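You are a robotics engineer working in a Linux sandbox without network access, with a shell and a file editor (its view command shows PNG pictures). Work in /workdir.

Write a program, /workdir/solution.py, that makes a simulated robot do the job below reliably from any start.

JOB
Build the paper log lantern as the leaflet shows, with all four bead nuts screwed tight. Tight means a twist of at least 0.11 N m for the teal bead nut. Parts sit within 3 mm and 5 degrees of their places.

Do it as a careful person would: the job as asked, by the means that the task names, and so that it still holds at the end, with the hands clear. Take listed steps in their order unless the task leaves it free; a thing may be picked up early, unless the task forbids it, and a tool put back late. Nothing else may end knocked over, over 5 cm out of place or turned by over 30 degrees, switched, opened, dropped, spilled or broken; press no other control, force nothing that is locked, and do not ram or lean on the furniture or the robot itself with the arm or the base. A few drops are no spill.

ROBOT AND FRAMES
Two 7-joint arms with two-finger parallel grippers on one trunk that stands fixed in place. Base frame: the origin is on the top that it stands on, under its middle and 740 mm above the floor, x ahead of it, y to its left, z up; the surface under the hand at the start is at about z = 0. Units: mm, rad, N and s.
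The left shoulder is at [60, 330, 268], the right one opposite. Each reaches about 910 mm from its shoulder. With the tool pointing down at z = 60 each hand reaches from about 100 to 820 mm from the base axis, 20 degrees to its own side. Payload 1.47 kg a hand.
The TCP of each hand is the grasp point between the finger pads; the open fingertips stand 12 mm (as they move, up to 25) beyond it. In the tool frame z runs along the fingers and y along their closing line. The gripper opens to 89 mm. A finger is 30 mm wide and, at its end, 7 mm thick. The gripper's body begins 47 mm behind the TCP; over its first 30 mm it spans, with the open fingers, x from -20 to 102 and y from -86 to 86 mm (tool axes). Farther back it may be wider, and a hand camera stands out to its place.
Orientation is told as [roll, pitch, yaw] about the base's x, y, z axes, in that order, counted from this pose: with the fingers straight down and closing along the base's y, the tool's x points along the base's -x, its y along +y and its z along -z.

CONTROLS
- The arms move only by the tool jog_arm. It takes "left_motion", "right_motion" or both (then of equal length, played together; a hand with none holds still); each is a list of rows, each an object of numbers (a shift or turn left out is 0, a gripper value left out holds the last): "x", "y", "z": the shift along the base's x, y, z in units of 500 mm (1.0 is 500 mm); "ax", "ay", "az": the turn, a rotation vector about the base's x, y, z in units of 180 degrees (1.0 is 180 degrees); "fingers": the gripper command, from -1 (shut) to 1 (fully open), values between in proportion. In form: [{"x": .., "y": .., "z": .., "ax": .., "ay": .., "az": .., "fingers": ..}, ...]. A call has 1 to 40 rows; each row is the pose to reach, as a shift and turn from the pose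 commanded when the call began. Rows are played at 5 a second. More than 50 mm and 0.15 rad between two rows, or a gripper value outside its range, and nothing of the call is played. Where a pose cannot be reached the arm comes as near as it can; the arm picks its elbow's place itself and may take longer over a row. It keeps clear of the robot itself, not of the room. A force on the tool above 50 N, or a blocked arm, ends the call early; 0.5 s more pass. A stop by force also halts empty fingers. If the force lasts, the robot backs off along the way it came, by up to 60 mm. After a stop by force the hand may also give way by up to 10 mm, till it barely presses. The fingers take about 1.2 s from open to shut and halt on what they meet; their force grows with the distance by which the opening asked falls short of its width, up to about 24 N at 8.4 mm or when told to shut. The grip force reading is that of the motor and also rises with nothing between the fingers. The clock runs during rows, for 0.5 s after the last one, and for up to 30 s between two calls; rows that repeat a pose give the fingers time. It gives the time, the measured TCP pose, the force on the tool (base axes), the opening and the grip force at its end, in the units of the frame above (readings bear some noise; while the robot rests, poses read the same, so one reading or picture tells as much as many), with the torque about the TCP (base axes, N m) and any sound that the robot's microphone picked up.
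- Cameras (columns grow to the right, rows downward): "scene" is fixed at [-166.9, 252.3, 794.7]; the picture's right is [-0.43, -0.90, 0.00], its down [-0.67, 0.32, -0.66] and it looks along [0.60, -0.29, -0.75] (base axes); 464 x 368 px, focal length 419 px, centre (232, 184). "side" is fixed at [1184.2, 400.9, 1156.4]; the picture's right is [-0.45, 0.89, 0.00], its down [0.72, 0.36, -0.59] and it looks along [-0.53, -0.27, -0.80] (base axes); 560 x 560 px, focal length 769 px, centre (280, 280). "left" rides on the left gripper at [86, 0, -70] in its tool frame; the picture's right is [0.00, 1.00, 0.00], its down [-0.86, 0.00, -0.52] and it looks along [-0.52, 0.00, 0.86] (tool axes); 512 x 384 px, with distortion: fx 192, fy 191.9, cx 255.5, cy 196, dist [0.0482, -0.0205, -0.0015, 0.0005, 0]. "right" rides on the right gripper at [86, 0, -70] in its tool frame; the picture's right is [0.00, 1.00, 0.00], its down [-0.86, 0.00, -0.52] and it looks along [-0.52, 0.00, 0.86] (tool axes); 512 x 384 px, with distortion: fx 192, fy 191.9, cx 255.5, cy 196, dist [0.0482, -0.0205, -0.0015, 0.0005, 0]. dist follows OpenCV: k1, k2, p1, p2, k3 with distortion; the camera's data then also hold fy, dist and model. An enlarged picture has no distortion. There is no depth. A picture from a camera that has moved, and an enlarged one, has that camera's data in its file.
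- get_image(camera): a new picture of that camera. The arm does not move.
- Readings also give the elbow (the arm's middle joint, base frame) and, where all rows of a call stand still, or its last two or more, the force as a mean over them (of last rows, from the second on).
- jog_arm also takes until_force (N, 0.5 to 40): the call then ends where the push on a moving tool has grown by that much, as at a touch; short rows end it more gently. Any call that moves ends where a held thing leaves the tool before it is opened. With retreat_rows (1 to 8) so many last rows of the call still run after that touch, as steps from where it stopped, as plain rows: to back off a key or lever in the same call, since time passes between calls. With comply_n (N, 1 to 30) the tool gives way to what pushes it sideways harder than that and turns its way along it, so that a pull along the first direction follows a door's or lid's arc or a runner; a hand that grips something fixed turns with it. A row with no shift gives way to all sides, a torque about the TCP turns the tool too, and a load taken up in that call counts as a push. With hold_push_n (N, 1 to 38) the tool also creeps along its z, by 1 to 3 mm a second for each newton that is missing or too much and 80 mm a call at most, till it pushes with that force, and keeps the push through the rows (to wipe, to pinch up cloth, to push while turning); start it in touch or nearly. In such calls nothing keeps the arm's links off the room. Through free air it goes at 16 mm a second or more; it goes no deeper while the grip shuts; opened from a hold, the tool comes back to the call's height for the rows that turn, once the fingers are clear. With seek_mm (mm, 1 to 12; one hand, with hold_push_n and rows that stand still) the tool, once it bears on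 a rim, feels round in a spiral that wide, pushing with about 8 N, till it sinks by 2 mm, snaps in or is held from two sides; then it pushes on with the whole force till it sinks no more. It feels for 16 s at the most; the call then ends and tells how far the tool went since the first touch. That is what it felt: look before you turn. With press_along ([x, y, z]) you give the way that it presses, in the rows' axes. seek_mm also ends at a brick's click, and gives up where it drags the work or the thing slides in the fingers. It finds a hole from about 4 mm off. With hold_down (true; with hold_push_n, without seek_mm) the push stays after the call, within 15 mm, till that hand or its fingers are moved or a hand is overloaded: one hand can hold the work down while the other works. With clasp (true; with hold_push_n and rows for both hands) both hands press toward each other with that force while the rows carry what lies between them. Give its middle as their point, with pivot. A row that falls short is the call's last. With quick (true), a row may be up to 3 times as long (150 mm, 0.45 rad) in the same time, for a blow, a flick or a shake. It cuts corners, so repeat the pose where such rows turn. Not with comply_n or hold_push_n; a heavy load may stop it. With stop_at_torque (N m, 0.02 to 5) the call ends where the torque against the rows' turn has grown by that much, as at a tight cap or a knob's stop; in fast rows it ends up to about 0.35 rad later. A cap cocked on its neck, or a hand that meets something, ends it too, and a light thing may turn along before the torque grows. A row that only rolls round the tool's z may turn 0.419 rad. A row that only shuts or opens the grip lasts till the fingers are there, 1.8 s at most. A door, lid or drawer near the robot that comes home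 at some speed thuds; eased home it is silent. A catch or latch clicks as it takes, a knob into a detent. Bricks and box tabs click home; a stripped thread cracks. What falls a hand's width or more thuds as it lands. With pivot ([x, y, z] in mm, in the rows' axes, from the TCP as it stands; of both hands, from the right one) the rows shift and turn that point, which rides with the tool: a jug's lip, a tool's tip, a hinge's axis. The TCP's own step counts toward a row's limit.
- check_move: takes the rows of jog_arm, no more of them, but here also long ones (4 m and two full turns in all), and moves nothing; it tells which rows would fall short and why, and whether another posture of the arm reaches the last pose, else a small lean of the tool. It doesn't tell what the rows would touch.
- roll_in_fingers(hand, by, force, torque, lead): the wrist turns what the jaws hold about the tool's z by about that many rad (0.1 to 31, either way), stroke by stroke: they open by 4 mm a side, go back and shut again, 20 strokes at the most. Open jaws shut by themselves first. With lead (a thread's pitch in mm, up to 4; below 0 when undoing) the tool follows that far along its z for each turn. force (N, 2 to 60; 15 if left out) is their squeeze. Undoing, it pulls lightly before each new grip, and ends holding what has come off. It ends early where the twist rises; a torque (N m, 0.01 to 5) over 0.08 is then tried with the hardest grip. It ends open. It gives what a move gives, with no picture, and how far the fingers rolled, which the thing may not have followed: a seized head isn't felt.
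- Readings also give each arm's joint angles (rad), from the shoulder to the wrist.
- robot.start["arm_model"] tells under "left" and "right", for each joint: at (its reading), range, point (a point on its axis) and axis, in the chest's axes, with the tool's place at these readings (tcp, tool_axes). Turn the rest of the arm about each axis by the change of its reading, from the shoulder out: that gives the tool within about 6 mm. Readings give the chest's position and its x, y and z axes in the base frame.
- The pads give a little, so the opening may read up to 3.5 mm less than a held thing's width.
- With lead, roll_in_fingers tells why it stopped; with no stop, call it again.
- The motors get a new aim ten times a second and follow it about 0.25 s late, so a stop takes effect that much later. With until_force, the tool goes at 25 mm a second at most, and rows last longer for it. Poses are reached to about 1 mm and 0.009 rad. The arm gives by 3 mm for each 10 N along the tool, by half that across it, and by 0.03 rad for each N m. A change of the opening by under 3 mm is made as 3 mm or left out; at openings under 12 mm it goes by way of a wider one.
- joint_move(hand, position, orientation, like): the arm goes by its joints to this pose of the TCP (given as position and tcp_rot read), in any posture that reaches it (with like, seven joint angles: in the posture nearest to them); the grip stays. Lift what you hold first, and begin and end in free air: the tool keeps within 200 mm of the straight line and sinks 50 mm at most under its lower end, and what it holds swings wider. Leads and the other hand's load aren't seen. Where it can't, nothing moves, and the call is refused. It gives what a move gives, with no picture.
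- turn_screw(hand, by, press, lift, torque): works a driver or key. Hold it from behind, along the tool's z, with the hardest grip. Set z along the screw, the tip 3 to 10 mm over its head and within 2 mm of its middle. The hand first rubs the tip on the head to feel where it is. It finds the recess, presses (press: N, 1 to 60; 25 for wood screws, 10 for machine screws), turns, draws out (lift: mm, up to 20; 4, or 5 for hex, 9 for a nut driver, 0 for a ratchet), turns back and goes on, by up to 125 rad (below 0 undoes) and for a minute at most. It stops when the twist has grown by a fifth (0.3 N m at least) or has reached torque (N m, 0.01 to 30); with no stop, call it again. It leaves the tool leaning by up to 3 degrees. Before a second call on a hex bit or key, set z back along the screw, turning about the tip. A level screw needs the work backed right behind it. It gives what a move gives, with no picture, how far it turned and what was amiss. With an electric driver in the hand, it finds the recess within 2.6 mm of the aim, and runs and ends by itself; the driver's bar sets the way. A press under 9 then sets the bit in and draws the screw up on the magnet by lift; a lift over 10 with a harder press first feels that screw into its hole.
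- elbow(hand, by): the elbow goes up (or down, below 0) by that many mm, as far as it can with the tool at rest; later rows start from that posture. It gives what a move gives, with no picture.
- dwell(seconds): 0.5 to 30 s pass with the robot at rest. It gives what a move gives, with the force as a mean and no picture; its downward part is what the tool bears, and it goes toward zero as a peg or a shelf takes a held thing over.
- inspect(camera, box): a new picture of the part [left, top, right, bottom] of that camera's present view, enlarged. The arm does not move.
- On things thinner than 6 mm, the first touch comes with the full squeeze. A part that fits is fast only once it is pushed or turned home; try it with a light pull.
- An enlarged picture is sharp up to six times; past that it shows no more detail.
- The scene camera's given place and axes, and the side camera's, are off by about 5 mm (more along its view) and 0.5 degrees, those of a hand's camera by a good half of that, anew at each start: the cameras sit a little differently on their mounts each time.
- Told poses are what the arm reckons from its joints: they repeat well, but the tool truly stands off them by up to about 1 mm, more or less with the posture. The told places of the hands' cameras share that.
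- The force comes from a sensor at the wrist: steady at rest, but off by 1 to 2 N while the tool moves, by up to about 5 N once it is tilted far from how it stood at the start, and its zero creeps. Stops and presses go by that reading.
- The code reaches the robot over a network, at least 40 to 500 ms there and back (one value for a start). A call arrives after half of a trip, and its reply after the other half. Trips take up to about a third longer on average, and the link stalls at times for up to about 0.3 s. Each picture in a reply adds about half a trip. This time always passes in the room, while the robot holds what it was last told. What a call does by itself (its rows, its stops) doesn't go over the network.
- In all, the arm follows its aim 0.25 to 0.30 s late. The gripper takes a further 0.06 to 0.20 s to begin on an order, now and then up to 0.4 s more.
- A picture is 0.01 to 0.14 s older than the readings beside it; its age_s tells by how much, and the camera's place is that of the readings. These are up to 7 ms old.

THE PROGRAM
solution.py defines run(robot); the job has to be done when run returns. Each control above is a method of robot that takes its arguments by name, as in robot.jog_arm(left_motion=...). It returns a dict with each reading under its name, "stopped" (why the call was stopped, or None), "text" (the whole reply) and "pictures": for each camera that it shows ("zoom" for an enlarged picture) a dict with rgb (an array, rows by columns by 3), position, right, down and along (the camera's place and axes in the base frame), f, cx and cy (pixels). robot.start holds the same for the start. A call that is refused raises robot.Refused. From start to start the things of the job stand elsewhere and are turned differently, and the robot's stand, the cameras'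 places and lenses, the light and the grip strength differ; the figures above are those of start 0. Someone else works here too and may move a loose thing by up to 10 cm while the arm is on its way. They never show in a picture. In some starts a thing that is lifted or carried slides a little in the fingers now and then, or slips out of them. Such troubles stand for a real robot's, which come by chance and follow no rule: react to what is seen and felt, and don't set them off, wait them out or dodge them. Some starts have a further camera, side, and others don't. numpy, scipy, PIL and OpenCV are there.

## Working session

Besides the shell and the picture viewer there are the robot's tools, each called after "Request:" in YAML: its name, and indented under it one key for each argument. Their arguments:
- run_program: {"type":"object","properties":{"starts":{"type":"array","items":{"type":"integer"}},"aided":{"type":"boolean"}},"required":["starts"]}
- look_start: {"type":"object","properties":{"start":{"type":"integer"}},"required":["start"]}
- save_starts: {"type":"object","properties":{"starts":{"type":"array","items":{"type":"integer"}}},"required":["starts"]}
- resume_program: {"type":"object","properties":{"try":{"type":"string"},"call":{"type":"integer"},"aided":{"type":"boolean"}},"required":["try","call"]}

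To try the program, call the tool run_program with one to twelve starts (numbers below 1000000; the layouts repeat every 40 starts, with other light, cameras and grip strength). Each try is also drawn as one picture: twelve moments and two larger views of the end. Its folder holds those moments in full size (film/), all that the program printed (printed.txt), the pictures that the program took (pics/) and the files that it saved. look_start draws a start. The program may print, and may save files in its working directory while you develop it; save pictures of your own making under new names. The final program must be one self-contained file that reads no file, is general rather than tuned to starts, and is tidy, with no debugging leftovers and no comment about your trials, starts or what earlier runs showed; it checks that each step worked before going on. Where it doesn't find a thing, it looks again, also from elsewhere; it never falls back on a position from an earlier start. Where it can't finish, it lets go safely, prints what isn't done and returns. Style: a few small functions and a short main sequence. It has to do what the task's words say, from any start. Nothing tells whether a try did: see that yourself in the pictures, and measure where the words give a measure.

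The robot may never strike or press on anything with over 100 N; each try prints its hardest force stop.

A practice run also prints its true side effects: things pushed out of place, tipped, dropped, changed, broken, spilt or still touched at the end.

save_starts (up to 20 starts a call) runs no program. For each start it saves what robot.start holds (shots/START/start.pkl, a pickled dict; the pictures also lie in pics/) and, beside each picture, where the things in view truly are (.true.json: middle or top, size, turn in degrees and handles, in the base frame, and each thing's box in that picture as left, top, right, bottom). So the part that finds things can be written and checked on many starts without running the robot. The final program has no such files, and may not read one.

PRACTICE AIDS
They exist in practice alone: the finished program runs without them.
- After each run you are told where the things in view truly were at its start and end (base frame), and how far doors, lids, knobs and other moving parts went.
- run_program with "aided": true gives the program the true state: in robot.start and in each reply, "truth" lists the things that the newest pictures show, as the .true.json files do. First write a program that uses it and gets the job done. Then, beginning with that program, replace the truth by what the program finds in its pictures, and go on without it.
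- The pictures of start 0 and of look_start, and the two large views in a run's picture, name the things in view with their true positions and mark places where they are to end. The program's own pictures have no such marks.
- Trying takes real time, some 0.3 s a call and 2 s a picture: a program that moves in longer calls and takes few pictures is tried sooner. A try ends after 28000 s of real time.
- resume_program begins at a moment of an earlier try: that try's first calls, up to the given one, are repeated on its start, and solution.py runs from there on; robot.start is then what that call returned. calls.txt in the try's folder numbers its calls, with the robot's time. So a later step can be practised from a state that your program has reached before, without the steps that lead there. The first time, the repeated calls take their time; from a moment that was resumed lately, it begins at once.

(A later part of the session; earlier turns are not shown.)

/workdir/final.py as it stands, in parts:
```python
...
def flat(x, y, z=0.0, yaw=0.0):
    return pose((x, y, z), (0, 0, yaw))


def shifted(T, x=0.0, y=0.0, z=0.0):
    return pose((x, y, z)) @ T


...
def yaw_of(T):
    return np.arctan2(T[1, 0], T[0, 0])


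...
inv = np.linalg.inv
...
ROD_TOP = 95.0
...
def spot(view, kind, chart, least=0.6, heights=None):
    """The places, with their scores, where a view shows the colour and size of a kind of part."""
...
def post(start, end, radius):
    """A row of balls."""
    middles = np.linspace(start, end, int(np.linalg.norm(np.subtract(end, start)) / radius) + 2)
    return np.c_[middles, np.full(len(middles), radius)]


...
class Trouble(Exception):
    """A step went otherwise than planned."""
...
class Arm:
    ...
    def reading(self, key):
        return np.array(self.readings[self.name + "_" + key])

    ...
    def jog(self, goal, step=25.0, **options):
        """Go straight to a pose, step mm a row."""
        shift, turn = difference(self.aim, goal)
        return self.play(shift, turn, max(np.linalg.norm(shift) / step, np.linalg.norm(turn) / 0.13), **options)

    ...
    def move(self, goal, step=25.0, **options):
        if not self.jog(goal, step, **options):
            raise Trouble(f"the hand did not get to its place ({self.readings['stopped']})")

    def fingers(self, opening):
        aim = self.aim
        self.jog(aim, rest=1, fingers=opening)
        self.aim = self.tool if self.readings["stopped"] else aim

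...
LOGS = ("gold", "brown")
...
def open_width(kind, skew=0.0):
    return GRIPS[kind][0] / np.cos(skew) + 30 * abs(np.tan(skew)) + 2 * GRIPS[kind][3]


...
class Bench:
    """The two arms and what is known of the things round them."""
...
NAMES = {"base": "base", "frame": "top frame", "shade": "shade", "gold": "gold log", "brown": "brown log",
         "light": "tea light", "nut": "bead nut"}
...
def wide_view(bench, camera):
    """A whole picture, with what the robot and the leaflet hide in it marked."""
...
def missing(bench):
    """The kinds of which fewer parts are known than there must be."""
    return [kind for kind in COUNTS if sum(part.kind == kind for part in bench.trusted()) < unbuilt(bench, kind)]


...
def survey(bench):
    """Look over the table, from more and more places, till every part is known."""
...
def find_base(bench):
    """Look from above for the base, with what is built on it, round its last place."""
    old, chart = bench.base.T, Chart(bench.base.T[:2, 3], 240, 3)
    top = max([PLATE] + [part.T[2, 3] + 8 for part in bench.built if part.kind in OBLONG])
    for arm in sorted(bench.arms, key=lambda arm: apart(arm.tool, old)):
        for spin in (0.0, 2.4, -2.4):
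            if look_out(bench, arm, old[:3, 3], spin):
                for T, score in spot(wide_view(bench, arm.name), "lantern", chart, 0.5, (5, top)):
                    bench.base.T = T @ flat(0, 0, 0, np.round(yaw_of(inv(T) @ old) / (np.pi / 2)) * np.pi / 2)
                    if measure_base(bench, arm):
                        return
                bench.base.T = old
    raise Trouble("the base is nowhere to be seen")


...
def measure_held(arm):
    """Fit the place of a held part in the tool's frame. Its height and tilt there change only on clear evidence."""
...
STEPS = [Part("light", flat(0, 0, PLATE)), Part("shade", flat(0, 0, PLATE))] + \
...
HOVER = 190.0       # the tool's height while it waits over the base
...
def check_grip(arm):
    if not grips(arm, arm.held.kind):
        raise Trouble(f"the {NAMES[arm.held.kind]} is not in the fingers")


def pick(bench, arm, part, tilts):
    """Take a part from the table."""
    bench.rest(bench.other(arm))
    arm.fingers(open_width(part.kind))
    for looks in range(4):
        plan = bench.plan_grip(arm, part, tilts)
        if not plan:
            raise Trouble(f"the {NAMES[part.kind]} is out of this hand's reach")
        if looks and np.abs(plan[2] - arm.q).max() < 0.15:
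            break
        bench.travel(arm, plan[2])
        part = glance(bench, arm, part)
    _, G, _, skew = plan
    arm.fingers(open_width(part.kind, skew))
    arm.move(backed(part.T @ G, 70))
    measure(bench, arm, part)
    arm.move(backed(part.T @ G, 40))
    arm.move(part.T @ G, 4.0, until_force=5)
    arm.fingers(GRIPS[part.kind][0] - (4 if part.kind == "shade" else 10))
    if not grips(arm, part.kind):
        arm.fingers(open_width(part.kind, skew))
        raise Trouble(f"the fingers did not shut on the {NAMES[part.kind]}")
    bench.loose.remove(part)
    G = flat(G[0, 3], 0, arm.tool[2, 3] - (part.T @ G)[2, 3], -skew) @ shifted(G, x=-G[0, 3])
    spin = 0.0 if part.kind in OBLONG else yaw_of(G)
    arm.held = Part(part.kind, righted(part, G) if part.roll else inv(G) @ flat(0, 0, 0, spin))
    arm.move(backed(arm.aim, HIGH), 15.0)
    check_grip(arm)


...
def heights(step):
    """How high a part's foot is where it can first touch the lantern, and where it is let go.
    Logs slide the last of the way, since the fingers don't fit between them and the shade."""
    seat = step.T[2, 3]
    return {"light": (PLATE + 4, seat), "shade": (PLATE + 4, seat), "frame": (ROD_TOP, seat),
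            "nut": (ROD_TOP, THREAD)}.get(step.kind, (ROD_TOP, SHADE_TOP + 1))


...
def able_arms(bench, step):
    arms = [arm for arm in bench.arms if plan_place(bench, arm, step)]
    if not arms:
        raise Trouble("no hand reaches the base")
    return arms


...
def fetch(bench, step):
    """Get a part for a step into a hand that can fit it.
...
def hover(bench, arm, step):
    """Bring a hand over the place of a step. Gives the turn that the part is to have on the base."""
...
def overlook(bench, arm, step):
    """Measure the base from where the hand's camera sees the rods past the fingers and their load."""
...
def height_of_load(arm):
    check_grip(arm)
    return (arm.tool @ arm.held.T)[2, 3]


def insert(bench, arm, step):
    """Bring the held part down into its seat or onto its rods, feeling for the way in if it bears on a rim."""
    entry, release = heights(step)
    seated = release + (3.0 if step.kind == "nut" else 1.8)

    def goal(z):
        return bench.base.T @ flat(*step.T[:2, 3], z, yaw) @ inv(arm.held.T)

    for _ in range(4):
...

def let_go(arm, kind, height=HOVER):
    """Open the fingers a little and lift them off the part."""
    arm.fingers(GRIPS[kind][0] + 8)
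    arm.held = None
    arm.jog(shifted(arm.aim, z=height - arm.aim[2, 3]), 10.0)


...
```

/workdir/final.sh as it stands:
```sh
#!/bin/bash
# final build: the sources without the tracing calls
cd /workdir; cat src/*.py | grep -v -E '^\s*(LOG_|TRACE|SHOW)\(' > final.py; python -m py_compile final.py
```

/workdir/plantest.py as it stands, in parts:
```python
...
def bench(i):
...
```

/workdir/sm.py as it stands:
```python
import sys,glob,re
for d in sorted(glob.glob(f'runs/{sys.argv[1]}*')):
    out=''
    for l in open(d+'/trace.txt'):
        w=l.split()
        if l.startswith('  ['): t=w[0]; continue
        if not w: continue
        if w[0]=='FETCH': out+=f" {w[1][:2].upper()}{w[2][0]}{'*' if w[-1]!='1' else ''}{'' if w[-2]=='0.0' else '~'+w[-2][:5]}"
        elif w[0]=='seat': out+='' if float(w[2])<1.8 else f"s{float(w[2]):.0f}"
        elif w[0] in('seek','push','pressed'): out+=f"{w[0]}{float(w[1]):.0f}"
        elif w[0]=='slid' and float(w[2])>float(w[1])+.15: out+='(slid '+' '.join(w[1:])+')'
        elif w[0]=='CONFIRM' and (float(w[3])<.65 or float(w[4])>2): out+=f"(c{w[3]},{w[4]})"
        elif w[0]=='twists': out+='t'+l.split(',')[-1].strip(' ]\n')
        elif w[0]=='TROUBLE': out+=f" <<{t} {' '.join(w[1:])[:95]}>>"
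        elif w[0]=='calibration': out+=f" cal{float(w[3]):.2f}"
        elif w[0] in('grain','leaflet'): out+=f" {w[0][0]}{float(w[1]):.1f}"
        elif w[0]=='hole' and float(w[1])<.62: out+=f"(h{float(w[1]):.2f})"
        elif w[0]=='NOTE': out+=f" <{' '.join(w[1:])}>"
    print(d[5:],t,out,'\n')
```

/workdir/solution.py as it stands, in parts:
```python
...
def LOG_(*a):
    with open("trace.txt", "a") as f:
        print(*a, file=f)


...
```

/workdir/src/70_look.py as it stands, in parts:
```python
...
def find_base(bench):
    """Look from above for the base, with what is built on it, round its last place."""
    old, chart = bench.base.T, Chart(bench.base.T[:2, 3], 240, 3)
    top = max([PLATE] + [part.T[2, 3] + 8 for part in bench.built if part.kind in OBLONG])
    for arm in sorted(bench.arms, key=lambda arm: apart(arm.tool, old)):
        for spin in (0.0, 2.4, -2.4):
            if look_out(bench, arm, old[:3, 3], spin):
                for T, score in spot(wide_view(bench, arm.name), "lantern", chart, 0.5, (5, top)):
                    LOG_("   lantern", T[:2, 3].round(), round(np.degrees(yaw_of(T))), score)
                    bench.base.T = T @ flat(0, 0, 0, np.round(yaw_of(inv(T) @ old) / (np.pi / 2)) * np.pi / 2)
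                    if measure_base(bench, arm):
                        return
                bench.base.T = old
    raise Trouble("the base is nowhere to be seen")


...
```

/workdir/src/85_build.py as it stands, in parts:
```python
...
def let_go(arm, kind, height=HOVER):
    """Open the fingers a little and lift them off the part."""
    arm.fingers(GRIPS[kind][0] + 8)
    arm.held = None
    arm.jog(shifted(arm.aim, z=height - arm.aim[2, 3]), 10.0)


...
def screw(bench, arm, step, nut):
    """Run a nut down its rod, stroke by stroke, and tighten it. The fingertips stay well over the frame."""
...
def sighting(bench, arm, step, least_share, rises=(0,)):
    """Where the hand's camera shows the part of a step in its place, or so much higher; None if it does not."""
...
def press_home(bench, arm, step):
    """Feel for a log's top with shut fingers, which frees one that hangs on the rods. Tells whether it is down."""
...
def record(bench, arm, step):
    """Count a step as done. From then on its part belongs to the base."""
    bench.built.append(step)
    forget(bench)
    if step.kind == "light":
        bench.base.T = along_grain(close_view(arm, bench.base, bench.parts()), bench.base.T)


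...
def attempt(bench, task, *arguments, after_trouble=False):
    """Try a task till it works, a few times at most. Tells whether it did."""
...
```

```bash
cd /workdir && head -c 1500 runs/038_start143/calls.txt; echo; grep -h -o -E "\{'[^}]*\}\s*$" runs/038*/trace.txt | sed -E 's/[-0-9.]+/N/g' | sort | uniq -c | sort -rn | cut -c1-260 | head -20; grep -B6 -A2 'TROUBLE the hand did not get to its place (stopped in row 6 (left' runs/038_start143/trace.txt | cut -c1-300
```

```text
1 0.2 s get_image
2 0.6 s get_image
3 1.0 s get_image
4 1.4 s get_image
5 22.5 s joint_move
6 24.9 s joint_move
7 27.2 s joint_move
8 29.4 s joint_move
9 31.4 s joint_move
10 31.7 s get_image
11 35.5 s get_image
12 39.7 s get_image
13 43.8 s get_image
14 49.6 s joint_move
15 51.6 s joint_move
16 53.4 s joint_move
17 53.7 s inspect
18 56.3 s joint_move
19 59.9 s joint_move
20 60.2 s inspect
21 64.8 s joint_move
22 66.3 s joint_move
23 66.6 s inspect
24 70.0 s joint_move
25 72.1 s joint_move
26 74.8 s joint_move
27 77.4 s joint_move
28 79.5 s joint_move
29 81.6 s joint_move
30 83.0 s joint_move
31 83.3 s inspect
32 88.4 s joint_move
33 88.7 s inspect
34 93.5 s joint_move
35 93.8 s inspect
36 97.5 s joint_move
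37 99.7 s joint_move
38 102.0 s joint_move
39 104.9 s joint_move
40 107.9 s jog_arm
41 110.2 s joint_move
42 112.1 s joint_move
43 114.0 s joint_move
44 114.3 s get_image
45 116.7 s jog_arm
46 118.3 s jog_arm
47 118.5 s inspect
48 120.1 s jog_arm
49 123.1 s jog_arm
50 124.9 s jog_arm
51 127.8 s jog_arm
52 130.5 s joint_move
53 132.0 s joint_move
54 133.5 s joint_move
55 135.8 s joint_move
56 141.8 s jog_arm
57 145.8 s jog_arm
58 147.4 s jog_arm
59 150.3 s jog_arm
60 152.7 s jog_arm
61 155.8 s joint_move
62 158.6 s joint_move
63 158.8 s get_image
64 161.2 s jog_arm
65 162.9 s jog_arm
66 163.2 s inspect
67 165.4 s jog_arm
68 168.5 s jog_arm
69 170.3 s jog_arm
70 173.1 s jog_arm
71 175.6 s joint_move
72 177.0 s joint_move
73 178.3 s joint_move
74 179.7 s joint_move
75 181.2 s
     20 {'the right tool went since the first touch': [N, N, N]}
     17 {'the left tool went since the first touch': [N, N, N]}
      3 {'heard': 'thud'}
  [209.3] l joint_move   ->  p=[509.5, -43.0, 200.2] r=[-0.002, 0.003, 2.616] F=[0.1, 0.1, -0.3] M=[0.04, 0.02, 0.02] w=68.4/0.0 
  [211.9] l jog_arm 2 rows to [0. 0. 0.] f=None  ->  p=[509.2, -43.7, 200.5] r=[-0.003, -0.002, 2.621] F=[0.4, -0.2, 0.2] M=[0.03, 0.05, 0.0] w=68.4/0.0 
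  [213.5] l jog_arm 4 rows to [  6.   3. -80.] f=None  ->  p=[514.9, -40.7, 119.6] r=[-0.003, -0.002, 2.621] F=[0.5, -0.3, 0.2] M=[0.03, 0.06, 0.01] w=68.4/0.0 
  #13 locate shade share=1.00 at [515.4 -40.2   0. ] yaw=-0.0 moved [0.2  0.39 0.  ] [-0.  0. -0.]
  [215.2] l jog_arm 2 rows to [  0.2   0.4 -30. ] f=None  ->  p=[514.9, -40.2, 90.4] r=[-0.003, -0.002, 2.62] F=[0.7, -0.4, 0.3] M=[0.05, 0.1, -0.01] w=68.4/0.1 
  [217.1] l jog_arm 11 rows to [  0.   0. -40.] f=None {'until_force': 5} -> stopped in row 6 (left hand): the force on the tool changed by as much as was asked; the commanded pose now lies on the row's line, as far along as the tool got p=[515.2, -41.0, 78.8] r=[-0.005, 0.0, 2.62] F=[0.2, -0.6, 1.6
TROUBLE the hand did not get to its place (stopped in row 6 (left hand): the force on the tool changed by as much as was asked; the commanded pose now lies on the row's line, as far along as the tool got)
   TRUTH [('tern base', [470.0, -218.0, 48.0], 152.0, 0), ('tea light', [470.0, -218.0, 32.0], -96.0, 0), ('ard shade', [567.0, -14.0, 30.0], 106.0, 1), ('paper log', [374.0, 31.0, 8.0], 82.0, 0), (' bead nut', [340.0, -90.0, 11.0], 44.0, 0)]
  [220.8] l jog_arm 12 rows to [ -0.3  -0.5 111.2] f=None  ->  p=[515.1, -41.0, 189.5] r=[-0.003, 0.0, 2.62] F=[0.0, -0.2, -0.1] M=[0.05, 0.01, 0.0] w=68.4/0.1 
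```

```bash
cd /workdir && cp -r src src_038 && python - <<'E'
def sub(p,*pairs):
    s=open(p).read()
    for a,b in pairs:
        assert s.count(a)==1,(p,a,s.count(a))
        s=s.replace(a,b)
    open(p,'w').write(s)
sub('src/70_look.py',('for T, score in spot(wide_view(bench, arm.name), "lantern"','for T, _ in spot(wide_view(bench, arm.name), "lantern"'),
('''round(np.degrees(yaw_of(T))), score)''','''round(np.degrees(yaw_of(T))), _)'''))
sub('src/80_work.py',('''def pick(bench, arm, part, tilts):
    """Take a part from the table."""
''','''def approach(bench, arm, part, tilts):
    """Bring the open hand over a part, following it if it has been moved. Gives the part, the grasp and its skew."""
'''),('''    _, G, _, skew = plan
''','''    return part, plan[1], plan[3]


def pick(bench, arm, part, tilts):
    """Take a part from the table."""
    part, G, skew = approach(bench, arm, part, tilts)
'''))
s=open('src/85_build.py').read()
old=s[s.index('def insert('):s.index('def let_go')]
new='''def lower(arm, step, goal):
    """Lower the held part by touch, feeling for the way in if it bears on a rim. Tells whether it is down.
    goal is the tool's pose that would put the part's foot on the table."""
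    entry, release = heights(step)
    seated = release + (3.0 if step.kind == "nut" else 1.8)
    if arm.jog(shifted(goal, z=entry + 4), 4.0, until_force=6):
        arm.jog(shifted(goal, z=release - 0.5), 1.2, until_force=4)
    LOG_("   seat", step.kind, round(height_of_load(arm) - release, 2))
    if abs(height_of_load(arm) - entry - 1) < 2.8:
        arm.jog(arm.aim, hold_push_n=4, seek_mm=3)
        arm.aim = arm.tool
        LOG_("   seek", round(height_of_load(arm) - release, 2), [v for k, v in arm.readings.items() if arm.name + " tool went" in k])
    if seated < height_of_load(arm) < entry - 1.8:
        arm.jog(shifted(arm.aim, z=release - height_of_load(arm)), 1.2, until_force=10)
        LOG_("   push", round(height_of_load(arm) - release, 2))
    return height_of_load(arm) < seated


def insert(bench, arm, step):
    """Bring the held part into its seat or onto its rods. If it won't go in, lift it and measure anew."""
    for _ in range(4):
        yaw = hover(bench, arm, step)
        check_grip(arm)
        overlook(bench, arm, step)
        measure_held(arm)
        goal = bench.base.T @ flat(*step.T[:2, 3], 0, yaw) @ inv(arm.held.T)
        arm.move(shifted(goal, z=height_of_load(arm)))
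        arm.move(shifted(goal, z=ROD_TOP + 8), 12.0)
        above, weight = arm.aim, -arm.reading("contact_force")[2]
        if lower(arm, step, goal):
            return
        below = arm.aim
        arm.move(shifted(below, z=above[2, 3] - below[2, 3]), 4.0)
        if -arm.reading("contact_force")[2] > weight + 1.5:     # the lantern hangs on the part, so it is in after all
            LOG_("   caught")
            arm.move(shifted(below, z=1), 2.0)
            return
        arm.move(shifted(arm.aim, z=HOVER - arm.aim[2, 3]), 8.0)
    bench.base.trust = 0.0
    raise Trouble(f"the {NAMES[step.kind]} does not go in")


'''
open('src/85_build.py','w').write(s.replace(old,new))
E
timeout 200 python sim.py '[3,8]'; ./final.sh; awk 'length>120{print FILENAME": "FNR": "$0}' final.py; cp final.py solution.py; md5sum solution.py; sed -n '1330,1590p' solution.py
```

```text
3 OK llllllrrrrrrrrll base [450.  28.] False [] 342 24 []
8 OK lrrrrlllllrrrrrrr base [ 272. -150.] False [] 359 29 []
133443bb95f9a7f2ae5c2d94d2c2d39a  solution.py
    bulks = [obstacle for part in parts for obstacle in part.bulk]
    return [other for other in bench.trusted() if other not in parts and
            clearance(carried(other.T @ other.lie, part_balls(other.kind)), bulks) < 25]


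def fetch(bench, step):
    """Get a part for a step into a hand that can fit it.
    One that lies awkwardly, or else a neighbour that is in the way, is first put down elsewhere."""
    builders = able_arms(bench, step)
    for _ in range(4):
        parts = [part for part in bench.trusted() if part.kind == step.kind]
        arm = take(bench, [part for part in parts if not part.roll], builders, UPRIGHT)
        if arm:
            return arm
        arm = take(bench, parts, bench.arms, TILTS) or take(bench, neighbours(bench, parts), bench.arms, TILTS)
        if not arm:
            break
        set_down(bench, arm, sorted(builders, key=lambda builder: builder is not arm))
    raise Trouble(f"no hand reaches a {NAMES[step.kind]}")


# ---------------------------------------------------------------- building

def hover(bench, arm, step):
    """Bring a hand over the place of a step. Gives the turn that the part is to have on the base."""
    plan = plan_place(bench, arm, step)
    if not plan:
        raise Trouble("the base is out of reach")
    bench.rest(bench.other(arm))
    bench.travel(arm, plan[2])
    return yaw_of(plan[1])


def overlook(bench, arm, step):
    """Measure the base from where the hand's camera sees the rods past the fingers and their load."""
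    if step.kind != "nut":
        over = bench.base.T[:3, 3] - 45 * (step.kind == "frame" and bool(arm.held)) * arm.aim[:3, 0]
        arm.jog(shifted(arm.aim, *(over - arm.aim[:3, 3])[:2]))
    if not measure_base(bench, arm):
        raise Trouble("the base is not where it was seen")


def height_of_load(arm):
    check_grip(arm)
    return (arm.tool @ arm.held.T)[2, 3]


def lower(arm, step, goal):
    """Lower the held part by touch, feeling for the way in if it bears on a rim. Tells whether it is down.
    goal is the tool's pose that would put the part's foot on the table."""
    entry, release = heights(step)
    seated = release + (3.0 if step.kind == "nut" else 1.8)
    if arm.jog(shifted(goal, z=entry + 4), 4.0, until_force=6):
        arm.jog(shifted(goal, z=release - 0.5), 1.2, until_force=4)
    if abs(height_of_load(arm) - entry - 1) < 2.8:
        arm.jog(arm.aim, hold_push_n=4, seek_mm=3)
        arm.aim = arm.tool
    if seated < height_of_load(arm) < entry - 1.8:
        arm.jog(shifted(arm.aim, z=release - height_of_load(arm)), 1.2, until_force=10)
    return height_of_load(arm) < seated


def insert(bench, arm, step):
    """Bring the held part into its seat or onto its rods. If it won't go in, lift it and measure anew."""
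    for _ in range(4):
        yaw = hover(bench, arm, step)
        check_grip(arm)
        overlook(bench, arm, step)
        measure_held(arm)
        goal = bench.base.T @ flat(*step.T[:2, 3], 0, yaw) @ inv(arm.held.T)
        arm.move(shifted(goal, z=height_of_load(arm)))
        arm.move(shifted(goal, z=ROD_TOP + 8), 12.0)
        above, weight = arm.aim, -arm.reading("contact_force")[2]
        if lower(arm, step, goal):
            return
        below = arm.aim
        arm.move(shifted(below, z=above[2, 3] - below[2, 3]), 4.0)
        if -arm.reading("contact_force")[2] > weight + 1.5:     # the lantern hangs on the part, so it is in after all
            arm.move(shifted(below, z=1), 2.0)
            return
        arm.move(shifted(arm.aim, z=HOVER - arm.aim[2, 3]), 8.0)
    bench.base.trust = 0.0
    raise Trouble(f"the {NAMES[step.kind]} does not go in")


def let_go(arm, kind, height=HOVER):
    """Open the fingers a little and lift them off the part."""
    arm.fingers(GRIPS[kind][0] + 8)
    arm.held = None
    arm.jog(shifted(arm.aim, z=height - arm.aim[2, 3]), 10.0)


def tighten(arm, idle):
    """Turn a seated nut on in short steps till it has twice borne a twist well over the one asked for.
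    The hand bears down more and more, so that the lantern does not turn along."""
    twists = [0.0, 0.0]
    while len(twists) < 10 and np.mean(sorted(twists)[-2:]) < 0.175:
        arm.play(np.array([0, 0, -0.5]), arm.aim[:3, 2] * 0.12, 2)
        twists.append(arm.reading("moment")[2] - idle)
    return np.mean(sorted(twists)[-2:]) > 0.14


def screw(bench, arm, step, nut):
    """Run a nut down its rod, stroke by stroke, and tighten it. The fingertips stay well over the frame."""
    first, last = plan_stroke(bench, arm, step)[[0, -1], 6] * arm.chain.signs[6]
    axis = np.r_[nut[:2, 3], step.T[2, 3] + 5 + tip_depth(GRIPS["nut"][0])]
    arm.roll(1.0)
    let_go(arm, "nut", arm.aim[2, 3] + 8)
    arm.aim, seated = arm.tool, False
    for _ in range(int(60 / (last - first)) + 3):
        arm.move(flat(*axis, yaw_of(arm.aim @ DOWN)) @ DOWN, 10.0)
        arm.roll(first - arm.spin)
        idle = arm.reading("moment")[2]
        arm.fingers(0)
        if not grips(arm, "nut"):
            break
        arm.jog(shifted(arm.aim, z=-2.5 if seated else -1))
        if seated and tighten(arm, idle):
            return
        if not seated:
            arm.roll(last - arm.spin, stop_at_torque=0.08)
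        seated = not seated and bool(arm.readings["stopped"])
        arm.fingers(GRIPS["nut"][0] + 8)
    raise Trouble("the bead nut does not come tight")


def sighting(bench, arm, step, least_share, rises=(0,)):
    """Where the hand's camera shows the part of a step in its place, or so much higher; None if it does not."""
    overlook(bench, arm, step)
    fits = []
    for rise in rises:
        part = Part(step.kind, shifted(bench.base.T @ step.T, z=rise))
        T, share = locate(close_view(arm, part, bench.parts()), part, 2.5)
        if share > least_share and apart(T, part.T) < 3.5:
            fits.append((T, share))
    return best_fit(fits)[0] if fits else None


def press_home(bench, arm, step):
    """Feel for a log's top with shut fingers, which frees one that hangs on the rods. Tells whether it is down."""
    top = bench.base.T @ flat(*step.T[:2, 3] * 1.05, step.T[2, 3] + LOG + tip_depth(0))
    goal = flat(*top[:3, 3], yaw_of(arm.aim @ DOWN)) @ DOWN
    arm.fingers(0)
    arm.move(shifted(goal, z=arm.aim[2, 3] - goal[2, 3]))
    arm.jog(shifted(goal, z=-6), 4.0, until_force=10)
    high = arm.tool[2, 3] - goal[2, 3]
    arm.move(shifted(arm.aim, z=HOVER - arm.aim[2, 3]), 10.0)
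    return abs(high) < 3.5


def record(bench, arm, step):
    """Count a step as done. From then on its part belongs to the base."""
    bench.built.append(step)
    forget(bench)
    if step.kind == "light":
        bench.base.T = along_grain(close_view(arm, bench.base, bench.parts()), bench.base.T)


def add_part(bench, step):
    """Do one step of the leaflet. A part that is missed on the table may be in its place already."""
    place = None
    if step.kind in missing(bench):
        arm = able_arms(bench, step)[0]
        arm.fingers(open_width(step.kind))
        hover(bench, arm, step)
        place = sighting(bench, arm, step, 0.6, (0, 3, 6) if step.kind == "nut" else (0,))
    if place is None:
        if step.kind in missing(bench):
            survey(bench)
        arm = fetch(bench, step)
        insert(bench, arm, step)
        place = arm.tool @ arm.held.T
    if step.kind == "nut":
        screw(bench, arm, step, place)
    let_go(arm, step.kind)
    if sighting(bench, arm, step, 0.45) is None and not (step.kind in LOGS and press_home(bench, arm, step)):
        raise Trouble(f"the {NAMES[step.kind]} does not sit in its place")
    record(bench, arm, step)


# ---------------------------------------------------------------- getting ready, and going on after a trouble

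def find_room(bench):
    """Find the leaflet, which tells how the table and the walls stand, and from that where the arms can wait."""
    views = [wide_view(bench, camera) for camera in bench.cameras]
    T, score = spot_leaflet(views, Chart((350, 0), 700, 8))
    if score < 2:
        for arm in bench.arms:
            arm.roll(1.5 if arm.spin < 1.2 else -3.9)
        raise Trouble("the leaflet is not in view")
    T = fit(views, [BOARD], [T] * len(views), (15, 15, 0.01, 1e-4, 1e-4, 0.1), windows=(20, 14, 10, 7, 5))[0]
    bench.leaflet = flat(T[0, 3], T[1, 3], 0, yaw_of(T))
    for view in views:
        note(bench, view, whole_table(bench), 0.5)
    furnish(bench)


def furnish(bench):
    """Set out the obstacles that stay. The wall is behind the arms, and leaves the shoulders room to turn."""
    balls = [arm.balls(arm.q) for arm in bench.arms] + [np.r_[arm.chain.shoulder, 118] for arm in bench.arms]
    balls = carried(inv(bench.leaflet), np.vstack(balls))
    bench.room = MAST + room_bulk(bench.leaflet, wall=max(185, (balls[:, 1] + balls[:, 3]).max() + 18))
    for arm in bench.arms:
        arm.resting = bench.rest_posture(arm)


def loose_base(bench):
    if missing(bench):
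        survey(bench)
    bases = [part for part in bench.trusted() if part.kind == "base"]
    if not bases:
        raise Trouble("the base is nowhere to be seen")
    return max(bases, key=lambda part: part.trust)


def prepare(bench):
    """Find the parts, calibrate the hands' cameras and, if the base has no room round it, carry it off by a rod."""
    base = loose_base(bench)
    for arm in bench.arms:
        if arm.mount is UNKNOWN:
            calibrate(bench, arm, base)
    arms = sorted(bench.arms, key=lambda arm: distances(base.T[:3, 3], arm))
    carriers = [arm for arm in arms if bench.plan_grip(arm, base, TILTS)]
    if distances(base.T[:3, 3], arms[0]) < CRAMPED and carriers:
        pick(bench, carriers[0], base, TILTS)
        set_down(bench, carriers[0], arms)
    bench.base = loose_base(bench)
    forget(bench)


def recover(bench):
    """Lift the hands, find the base again if it has moved, and put down what the hands still hold."""
    for arm in bench.arms:
        if arm.held and not grips(arm, arm.held.kind):
            arm.held = None
        if not arm.held and arm.reading("finger_force") > 4:
            arm.fingers(arm.opening + 8)
        if arm.aim[2, 3] < 170:
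            arm.jog(backed(arm.aim, HOVER - arm.aim[2, 3]), 10.0)
    if bench.base and not bench.base.trust:
        find_base(bench)
    for arm in bench.arms:
        if arm.held:
            set_down(bench, arm, [arm, bench.other(arm)])


def withdraw(bench):
    for arm in bench.arms:
        bench.rest(arm)


def attempt(bench, task, *arguments, after_trouble=False):
    """Try a task till it works, a few times at most. Tells whether it did."""
    for count in range(10):
        for arm in bench.arms if count % 5 == 0 else ():
            arm.shunned.clear()
        try:
            if after_trouble:
                recover(bench)
            task(bench, *arguments)
            return True
```

```bash
cd /workdir && python - <<'E'
import glob,collections,numpy as np
pre=collections.defaultdict(list); post=collections.defaultdict(list)
for d in sorted(glob.glob('runs/0[23][0-9]_*')):
    if d<'runs/026': continue
    try: L=open(d+'/trace.txt').read().splitlines()
    except: continue
    seat=False
    for l in L:
        w=l.split()
        if not w: continue
        if w[0]=='seat': seat=True
        elif w[0] in('FETCH','TROUBLE'): seat=False
        elif w[0]=='CONFIRM' and len(w)==5:
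            (post if seat else pre)[w[1]].append((float(w[3]),float(w[4]),d[5:])); seat=False
for k,v in pre.items(): print('pre',k,len(v),sorted(v)[::-1][:8])
for k,v in post.items(): print('post',k,len(v),np.percentile([x[0] for x in v],[0,2,10,50]).round(2),sorted(v)[:4])
E
grep -h pressed runs/*/trace.txt | sort | uniq -c | head -30
```

```text
pre gold 37 [(0.59, 4.2, '030_start118'), (0.56, 3.9, '030_start118'), (0.52, 4.0, '030_start118'), (0.52, 3.3, '029_start68'), (0.51, 4.1, '030_start118'), (0.51, 1.9, '038_start143'), (0.46, 2.5, '030_start118'), (0.45, 3.2, '029_start68')]
pre nut 101 [(0.96, 1.1, '027_start87'), (0.96, 1.0, '026_start1003'), (0.96, 0.8, '030_start85'), (0.93, 1.4, '030_start75'), (0.93, 1.3, '030_start80'), (0.93, 1.1, '027_start63'), (0.93, 0.3, '030_start106'), (0.91, 0.8, '030_start89')]
pre light 6 [(0.35, 0.4, '026_start1003'), (0.32, 0.3, '026_start1012'), (0.31, 0.4, '026_start1012'), (0.31, 0.4, '026_start1012'), (0.31, 0.3, '026_start1012'), (0.31, 0.3, '026_start1012')]
pre brown 11 [(0.51, 3.3, '038_start179'), (0.48, 3.2, '038_start179'), (0.42, 4.0, '030_start88'), (0.41, 3.7, '034_start179'), (0.41, 3.2, '027_start63'), (0.4, 3.2, '030_start85'), (0.4, 2.9, '029_start74'), (0.37, 2.8, '029_start70')]
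pre frame 2 [(0.27, 3.6, '027_start58'), (0.22, 0.7, '027_start87')]
pre shade 1 [(0.16, 5.0, '030_start122')]
post light 63 [0.78 0.8  0.83 0.9 ] [(0.78, 0.4, '034_start76'), (0.8, 0.3, '038_start76'), (0.8, 0.7, '038_start156'), (0.81, 0.4, '029_start69')]
post shade 63 [0.97 0.98 0.99 1.  ] [(0.97, 0.3, '030_start101'), (0.98, 0.2, '038_start143'), (0.98, 0.4, '029_start134'), (0.98, 0.7, '029_start65')]
post gold 248 [0.73 0.77 0.86 0.93] [(0.73, 0.7, '030_start122'), (0.73, 1.1, '034_start167'), (0.74, 0.9, '027_start82'), (0.75, 1.5, '026_start1000')]
post brown 246 [0.67 0.75 0.81 0.9 ] [(0.67, 0.6, '038_start121'), (0.71, 0.6, '027_start81'), (0.71, 0.8, '026_start1015'), (0.74, 0.9, '027_start71')]
post frame 60 [0.72 0.76 0.8  0.84] [(0.72, 0.7, '029_start134'), (0.75, 0.8, '027_start77'), (0.78, 0.5, '030_start101'), (0.78, 1.1, '027_start81')]
post nut 226 [0.73 0.77 0.81 0.89] [(0.73, 0.8, '027_start71'), (0.73, 1.0, '030_start101'), (0.76, 0.3, '027_start66'), (0.76, 0.6, '034_start171')]
      1    pressed -6.2392123608725
```

```bash
cd /workdir && python - <<'E'
s=open('src/85_build.py').read()
old=s[s.index('def add_part('):s.index('# ---------------------------------------------------------------- getting ready')]
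new='''def already_there(bench, arm, step):
    """The pose of a step's part if it is in its place; None if not. A log must be felt as well as seen."""
    arm.fingers(open_width(step.kind))
    hover(bench, arm, step)
    place = sighting(bench, arm, step, 0.6, (0, 3, 6) if step.kind == "nut" else (0,))
    return None if place is None or step.kind in LOGS and not press_home(bench, arm, step) else place


def confirm(bench, arm, step):
    """Check by sight that a part sits in its place. A log that isn't seen clearly is felt for."""
    log = step.kind in LOGS
    if sighting(bench, arm, step, 0.6 if log else 0.45) is None and not (log and press_home(bench, arm, step)):
        raise Trouble(f"the {NAMES[step.kind]} does not sit in its place")


def add_part(bench, step):
    """Do one step of the leaflet. A part that is missed on the table may be in its place already."""
    place = None
    if step.kind in missing(bench):
        arm = able_arms(bench, step)[0]
        place = already_there(bench, arm, step)
    if place is None:
        if step.kind in missing(bench):
            survey(bench)
        arm = fetch(bench, step)
        insert(bench, arm, step)
        place = arm.tool @ arm.held.T
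    if step.kind == "nut":
        screw(bench, arm, step, place)
    let_go(arm, step.kind)
    confirm(bench, arm, step)
    record(bench, arm, step)


'''
open('src/85_build.py','w').write(s.replace(old,new))
E
cat > exp_press.py <<'E'

_confirm = confirm
def confirm(bench, arm, step):
    _confirm(bench, arm, step)
    if step.kind in LOGS:
        LOG_("NOTE there", already_there(bench, arm, step) is not None)
        let_go(arm, step.kind)
        _confirm(bench, arm, step)
        nxt = STEPS[len(bench.built) + 1]
        if nxt.kind in LOGS:
            arm.fingers(open_width(nxt.kind)); hover(bench, arm, nxt); overlook(bench, arm, nxt)
            LOG_("NOTE empty", press_home(bench, arm, nxt))

def run(robot):
    bench = Bench(robot)
    ready = attempt(bench, find_room) and attempt(bench, prepare)
    done = ready and all(attempt(bench, add_part, step) for step in STEPS[:11])
    attempt(bench, withdraw, after_trouble=not done)
E
./build.sh exp_press.py
```

```text
(no output)
```

Request:
run_program:
  starts: [156,128]
  aided: true

```text
start 156: the program ran to its end; ended at 1460 s after 524 calls; force stops 0; side effects: none; picture: runs/039_start156/film.png
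truly, at the start (base frame, mm): lantern base middle [458.0, 124.0, 48.0], turned 23.0 degrees; battery tea light middle [595.0, -136.0, 18.0], turned 129.0 degrees; red card shade middle [379.0, -182.0, 30.0], turned -61.0 degrees; gold paper log middle [574.0, 70.0, 8.0], turned -91.0 degrees; gold paper log middle [663.0, -31.0, 8.0], turned 142.0 degrees; brown paper log middle [288.0, 118.0, 8.0], turned -107.0 degrees; brown paper log middle [107.0, -190.0, 8.0], turned -73.0 degrees; gold paper log middle [806.0, 5.0, 8.0], turned -82.0 degrees; gold paper log middle [659.0, 218.0, 8.0], turned -15.0 degrees; brown paper log middle [272.0, -64.0, 8.0], turned 7.0 degrees; brown paper log middle [213.0, 191.0, 8.0], turned 90.0 degrees; lantern top frame middle [458.0, -52.0, 30.0], turned -172.0 degrees; teal bead nut middle [706.0, -115.0, 11.0], turned -132.0 degrees; teal bead nut middle [670.0, -197.0, 11.0], turned 0.0 degrees; teal bead nut middle [537.0, -158.0, 11.0], turned 98.0 degrees; teal bead nut middle [208.0, 88.0, 11.0], turned -4.0 degrees
truly, at the end (base frame, mm): lantern base middle [458.0, 124.0, 48.0], turned 23.0 degrees; battery tea light middle [480.0, 96.0, 34.0], turned -161.0 degrees; red card shade middle [379.0, -182.0, 30.0], turned -61.0 degrees; gold paper log middle [574.0, 70.0, 8.0], turned -91.0 degrees; gold paper log middle [663.0, -31.0, 8.0], turned 142.0 degrees; brown paper log middle [288.0, 118.0, 8.0], turned -107.0 degrees; brown paper log middle [107.0, -190.0, 8.0], turned -73.0 degrees; gold paper log middle [806.0, 5.0, 8.0], turned -82.0 degrees; gold paper log middle [659.0, 218.0, 8.0], turned -15.0 degrees; brown paper log middle [272.0, -64.0, 8.0], turned 7.0 degrees; brown paper log middle [213.0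, 191.0, 8.0], turned 90.0 degrees; lantern top frame middle [458.0, -52.0, 30.0], turned -172.0 degrees; teal bead nut middle [706.0, -115.0, 11.0], turned -132.0 degrees; teal bead nut middle [670.0, -197.0, 11.0], turned 0.0 degrees; teal bead nut middle [537.0, -158.0, 11.0], turned 98.0 degrees; teal bead nut middle [208.0, 88.0, 11.0], turned -4.0 degrees
trouble: the arm did not get to its place (stopped (right hand): the held thing left the tool; the commanded pose is now the measured one)
trouble: no hand reaches a tea light
trouble: no hand reaches a tea light
trouble: no hand reaches a tea light
trouble: no hand reaches a tea light
trouble: no hand reaches a tea light
trouble: no hand reaches a tea light
trouble: no hand reaches a tea light
trouble: no hand reaches a tea light
trouble: no hand reaches a tea light

start 128: the program ran to its end; ended at 933 s after 554 calls; force stops 0; side effects: none; picture: runs/039_start128/film.png
truly, at the start (base frame, mm): lantern base middle [272.0, -150.0, 48.0], turned -90.0 degrees; battery tea light middle [146.0, -118.0, 18.0], turned -28.0 degrees; red card shade middle [557.0, -455.0, 30.0], turned 6.0 degrees; gold paper log middle [320.0, 2.0, 8.0], turned 77.0 degrees; gold paper log middle [414.0, 105.0, 8.0], turned -106.0 degrees; brown paper log middle [276.0, -506.0, 8.0], turned -176.0 degrees; brown paper log middle [296.0, -306.0, 8.0], turned 17.0 degrees; gold paper log middle [197.0, 39.0, 8.0], turned -89.0 degrees; gold paper log middle [517.0, 74.0, 8.0], turned 87.0 degrees; brown paper log middle [234.0, -375.0, 8.0], turned 5.0 degrees; brown paper log middle [225.0, -434.0, 8.0], turned -16.0 degrees; lantern top frame middle [437.0, -87.0, 30.0], turned 7.0 degrees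; teal bead nut middle [256.0, 116.0, 11.0], turned 90.0 degrees; teal bead nut middle [138.0, 52.0, 11.0], turned 113.0 degrees; teal bead nut middle [366.0, -406.0, 11.0], turned -24.0 degrees; teal bead nut middle [491.0, -314.0, 11.0], turned -53.0 degrees
truly, at the end (base frame, mm): lantern base middle [272.0, -150.0, 48.0], turned -90.0 degrees; battery tea light middle [273.0, -150.0, 32.0], turned 65.0 degrees; red card shade middle [273.0, -150.0, 44.0], turned 35.0 degrees; gold paper log middle [225.0, -150.0, 22.0], turned 90.0 degrees; gold paper log middle [319.0, -149.0, 22.0], turned -90.0 degrees; brown paper log middle [273.0, -103.0, 38.0], turned -180.0 degrees; brown paper log middle [272.0, -197.0, 38.0], turned 0.0 degrees; gold paper log middle [225.0, -149.0, 54.0], turned -90.0 degrees; gold paper log middle [319.0, -150.0, 54.0], turned 90.0 degrees; brown paper log middle [273.0, -103.0, 70.0], turned 0.0 degrees; brown paper log middle [272.0, -197.0, 70.0], turned 0.0 degrees; lantern top frame middle [272.0, -150.0, 108.0], turned 90.0 degrees; teal bead nut middle [256.0, 116.0, 11.0], turned 90.0 degrees; teal bead nut middle [138.0, 52.0, 11.0], turned 113.0 degrees; teal bead nut middle [366.0, -406.0, 11.0], turned -24.0 degrees; teal bead nut middle [491.0, -314.0, 11.0], turned -53.0 degrees
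trouble: the tea light is not where it was seen
trouble: the tea light is out of this hand's reach
```

```bash
cd /workdir; python sm.py 039 | cut -c1-900; grep -h pressed runs/039*/trace.txt | tr '\n' ' '; grep -n -B9 -A12 'TROUBLE the arm did not' runs/039_start156/trace.txt | cut -c1-260; ls runs/039_start156/pics | head -40
```

```text
039_start128 [933.0]  l6.7 cal0.84 cal0.85 LIl <<[103.1] the tea light is not where it was seen>> LIl <<[114.6] the tea light is out of this hand's reach>> LIl* LIl g0.5 SHr GOrpressed-0 <there True>pressed-5 <empty False> GOrpressed0 <there True>pressed-6 <empty False> BRlpressed-0 <there True>pressed-6 <empty False> BRrpressed-0 <there True>pressed-6 <empty False> GOrpressed-0 <there True>pressed-6 <empty False> GOrpressed-0 <there True>pressed-6 <empty False> BRr* BRrs18push-0pressed-0 <there True>pressed-6 <empty False> BRr* BRrpressed0 <there True> FRr 

039_start156 [1459.5]  l7.5 cal0.85 cal0.85 LIr <<[114.4] the arm did not get to its place (stopped (right hand): the held thing left the tool; the comma>>(c0.33,3.2) <<[250.5] no hand reaches a tea light>>(c0.33,3.2) <<[393.6] no hand reaches a tea light>>(c0.32,3.2) <<[543.4] no hand reaches a tea light>>(c0.32,3.2) <<[703.6] no hand reaches a tea light>>(c0.31,3.1) <<[858.5] no hand reaches a tea light>>(c0.31,3.3) <<[1009.4] no hand reaches a tea light>>(c0.33,3.2) <<[1154.2] no hand reaches a tea light>>(c0.32,3.2) <<[1302.8] no hand reaches a tea light>>(c0.31,3.1) <<[1452.9] no hand reaches a tea light>> 

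   pressed -0.039212360872511454    pressed -5.139212360872506    pressed 0.06078763912748997    pressed -6.339212360872509    pressed -0.2392123608725143    pressed -5.939212360872503    pressed -0.13921236087250577    pressed -5.739212360872514    pressed -0.039212360872511454    pressed -5.839212360872509    pressed -0.3392123608725086    pressed -6.439212360872503    pressed -0.039212360872511454    pressed -6.239212360872514    pressed 0.1607876391274914 28-  [99.6] r jog_arm 4 rows to [  0.   3. -80.] f=None  ->  p=[595.0, -136.1, 100.3] r=[-0.002, -0.004, 1.044] F=[-0.4, 0.1, 0.5] M=[0.0, -0.06, 0.01] w=49.9/0.1 
29-  #7 locate light share=0.95 at [ 593.8 -136.4   -0. ] yaw=-0.0 moved [-0.92 -0.73 -0.  ] [-0.  0. -0.]
30-  [101.4] r jog_arm 2 rows to [ -0.9  -0.7 -30. ] f=None  ->  p=[594.2, -136.4, 70.4] r=[-0.002, -0.004, 1.044] F=[-0.2, 0.1, 0.3] M=[0.0, -0.01, 0.0] w=49.9/0.1 
31-  [104.4] r jog_arm 11 rows to [  0.   0. -40.] f=None {'until_force': 5} ->  p=[593.5, -136.6, 30.7] r=[-0.002, -0.004, 1.044] F=[-0.3, -0.1, 0.2] M=[0.02, -0.02, 0.0] w=49.9/0.1 
32-  [106.3] r jog_arm 2 rows to [0. 0. 0.] f=None  ->  p=[593.4, -136.6, 31.0] r=[-0.002, -0.004, 1.044] F=[-0.1, 0.0, 0.6] M=[0.03, 0.01, 0.0] w=38.0/24.2 
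33-  [109.3] r jog_arm 11 rows to [  0.   0. 150.] f=None  ->  p=[593.7, -137.0, 181.0] r=[0.002, 0.002, 1.044] F=[0.0, 0.0, -0.1] M=[0.01, 0.0, 0.0] w=38.0/24.3 
34-  [110.9] r joint_move   ->  p=[564.9, -44.8, 183.9] r=[0.0, 0.005, 1.26] F=[-0.1, 0.4, 0.0] M=[-0.04, 0.0, -0.01] w=38.0/24.4 
35-  [112.9] r joint_move   ->  p=[518.5, 43.2, 187.6] r=[0.002, 0.003, 1.482] F=[-0.2, 0.0, -0.1] M=[0.01, -0.02, -0.01] w=38.0/24.4 
36-  [114.4] r joint_move   -> stopped (right hand): the held thing left the tool; the commanded pose is now the measured one p=[457.2, 122.4, 190.9] r=[-0.001, 0.003, 1.704] F=[-0.1, 0.0, 0.0] M=[0.0, 0.0, -0.01] w=28.1/0.0 {'heard': 'thud'}
37:TROUBLE the arm did not get to its place (stopped (right hand): the held thing left the tool; the commanded pose is now the measured one)
38-   TRUTH [('tern base', [458.0, 124.0, 48.0], 23.0, 0), ('tea light', [480.0, 96.0, 34.0], -161.0, 10), ('paper log', [574.0, 70.0, 8.0], -91.0, 0), ('paper log', [288.0, 118.0, 8.0], -107.0, 0), ('top frame', [458.0, -52.0, 30.0], -172.0, 0)]
39-  [116.9] l jog_arm 2 rows to [0. 0. 0.] f=None  ->  p=[-97.1, 675.3, 419.5] r=[-0.001, 0.002, -1.143] F=[0.0, 0.1, -0.3] M=[-0.02, 0.01, -0.01] w=49.9/0.1 
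40-  [121.7] r joint_move   ->  p=[320.6, -329.9, 420.4] r=[0.002, 0.004, 3.14] F=[-0.1, 0.0, 0.1] M=[0.01, -0.01, -0.01] w=28.1/0.1 
41-  [124.0] l joint_move   ->  p=[226.0, 715.6, 345.0] r=[-0.003, 0.0, -2.117] F=[0.2, -0.2, 0.0] M=[0.01, 0.04, 0.01] w=49.9/0.0 
42-  [126.7] l joint_move   ->  p=[474.7, 480.2, 267.4] r=[-0.003, 0.004, -3.084] F=[0.3, -0.2, 0.0] M=[0.02, 0.05, 0.0] w=49.9/0.0 
43-  [128.7] l joint_move   ->  p=[455.6, 124.7, 190.2] r=[0.0, -0.003, 2.227] F=[0.0, -0.1, 0.2] M=[0.0, 0.01, -0.01] w=49.9/0.1 
44-  [130.6] l jog_arm 1 rows to [-0. -0.  0.] f=None  ->  p=[456.9, 123.9, 190.0] r=[0.0, -0.002, 2.23] F=[-0.1, 0.2, -0.1] M=[-0.05, -0.02, -0.01] w=49.9/0.0 
45-  #8 locate base share=0.90 at [458.2 123.9  -0. ] yaw=22.2 moved [ 1.22 -0.51 -0.  ] [-0.  -0.  -0.4]
46-  #9 locate light share=0.33 at [460.5 121.7  14. ] yaw=22.2 moved [ 1.3  -2.93  0.  ] [ 0.  0. -0.]
47-   CONFIRM light 0 0.33 3.2
48-  [133.8] l joint_move   ->  p=[475.7, 481.0, 268.1] r=[-0.009, -0.002, -3.082] F=[0.0, 0.0, -0.2] M=[-0.01, -0.01, -0.01] w=49.9/0.1 
49-  [135.7] l joint_move   ->  p=[221.4, 716.7, 345.9] r=[-0.002, 0.001, -2.114] F=[-0.1, 0.0, -0.3] M=[-0.01, -0.01, -0.02] w=49.9/0.0 
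000_left.json
000_left.png
000_right.json
000_right.png
000_scene.json
000_scene.png
000_side.json
000_side.png
001_scene.json
001_scene.png
002_right.json
002_right.png
003_left.json
003_left.png
004_side.json
004_side.png
011_scene.json
011_scene.png
012_right.json
012_right.png
013_left.json
013_left.png
015_side.json
015_side.png
020_zoom.json
020_zoom.png
024_zoom.json
024_zoom.png
027_zoom.json
027_zoom.png
032_zoom.json
032_zoom.png
035_zoom.json
035_zoom.png
038_zoom.json
038_zoom.png
042_right.json
042_right.png
046_zoom.json
046_zoom.png
```

View /workdir/runs/039_start156/film.png

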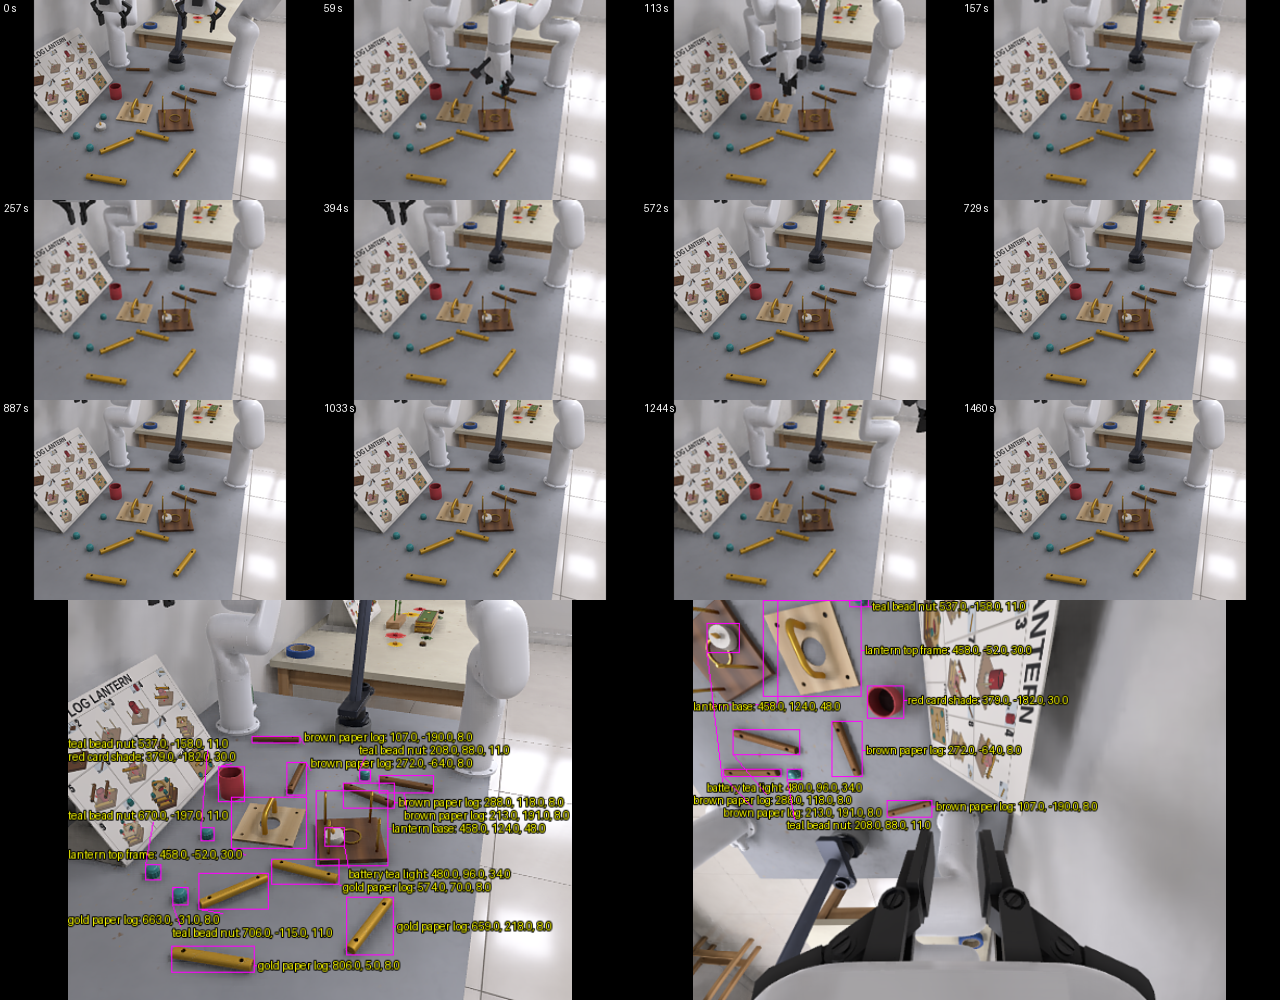

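```bash
cd /workdir && python - <<'E'
import glob,re,ast,numpy as np
n=0;starts=0
for d in sorted(glob.glob('runs/0[123][0-9]_*')):
    try: L=open(d+'/trace.txt').read().splitlines()
    except: continue
    if d<'runs/020': continue
    starts+=1
    base=None;f=None;tg=None
    for i,l in enumerate(L):
        m=re.search(r'locate base share=\S+ at \[\s*(\S+)\s+(\S+)',l)
        if m: base=np.array([float(m[1]),float(m[2])])
        if l.startswith('FETCH'): f=l.split(); f0=i; pk=None
        if 'left the tool' in l and l.startswith('  ['):
            p=np.array(ast.literal_eval(re.search(r'p=(\[[^\]]*\])',l)[1])); ctl=l.split()[2]
            prev=[np.array(ast.literal_eval(re.search(r'p=(\[[^\]]*\])',x)[1])) for x in L[f0:i] if x.startswith('  [') and x.split()[1]==l.split()[1]]
            low=min(prev,key=lambda x:x[2]) if prev else p
            n+=1
            print(d[5:],f[1],'*' if f[-1]!='1' else '',ctl,'z',round(p[2]),'from pick',round(np.linalg.norm(p[:2]-low[:2])),'to base',base is not None and round(np.linalg.norm(p[:2]-base)),'prev to base',base is not None and round(np.linalg.norm(prev[-1][:2]-base)))
print(n,starts)
E
```

```text
Traceback (most recent call last):
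  File "<stdin>", line 18, in <module>
TypeError: 'NoneType' object is not subscriptable
```

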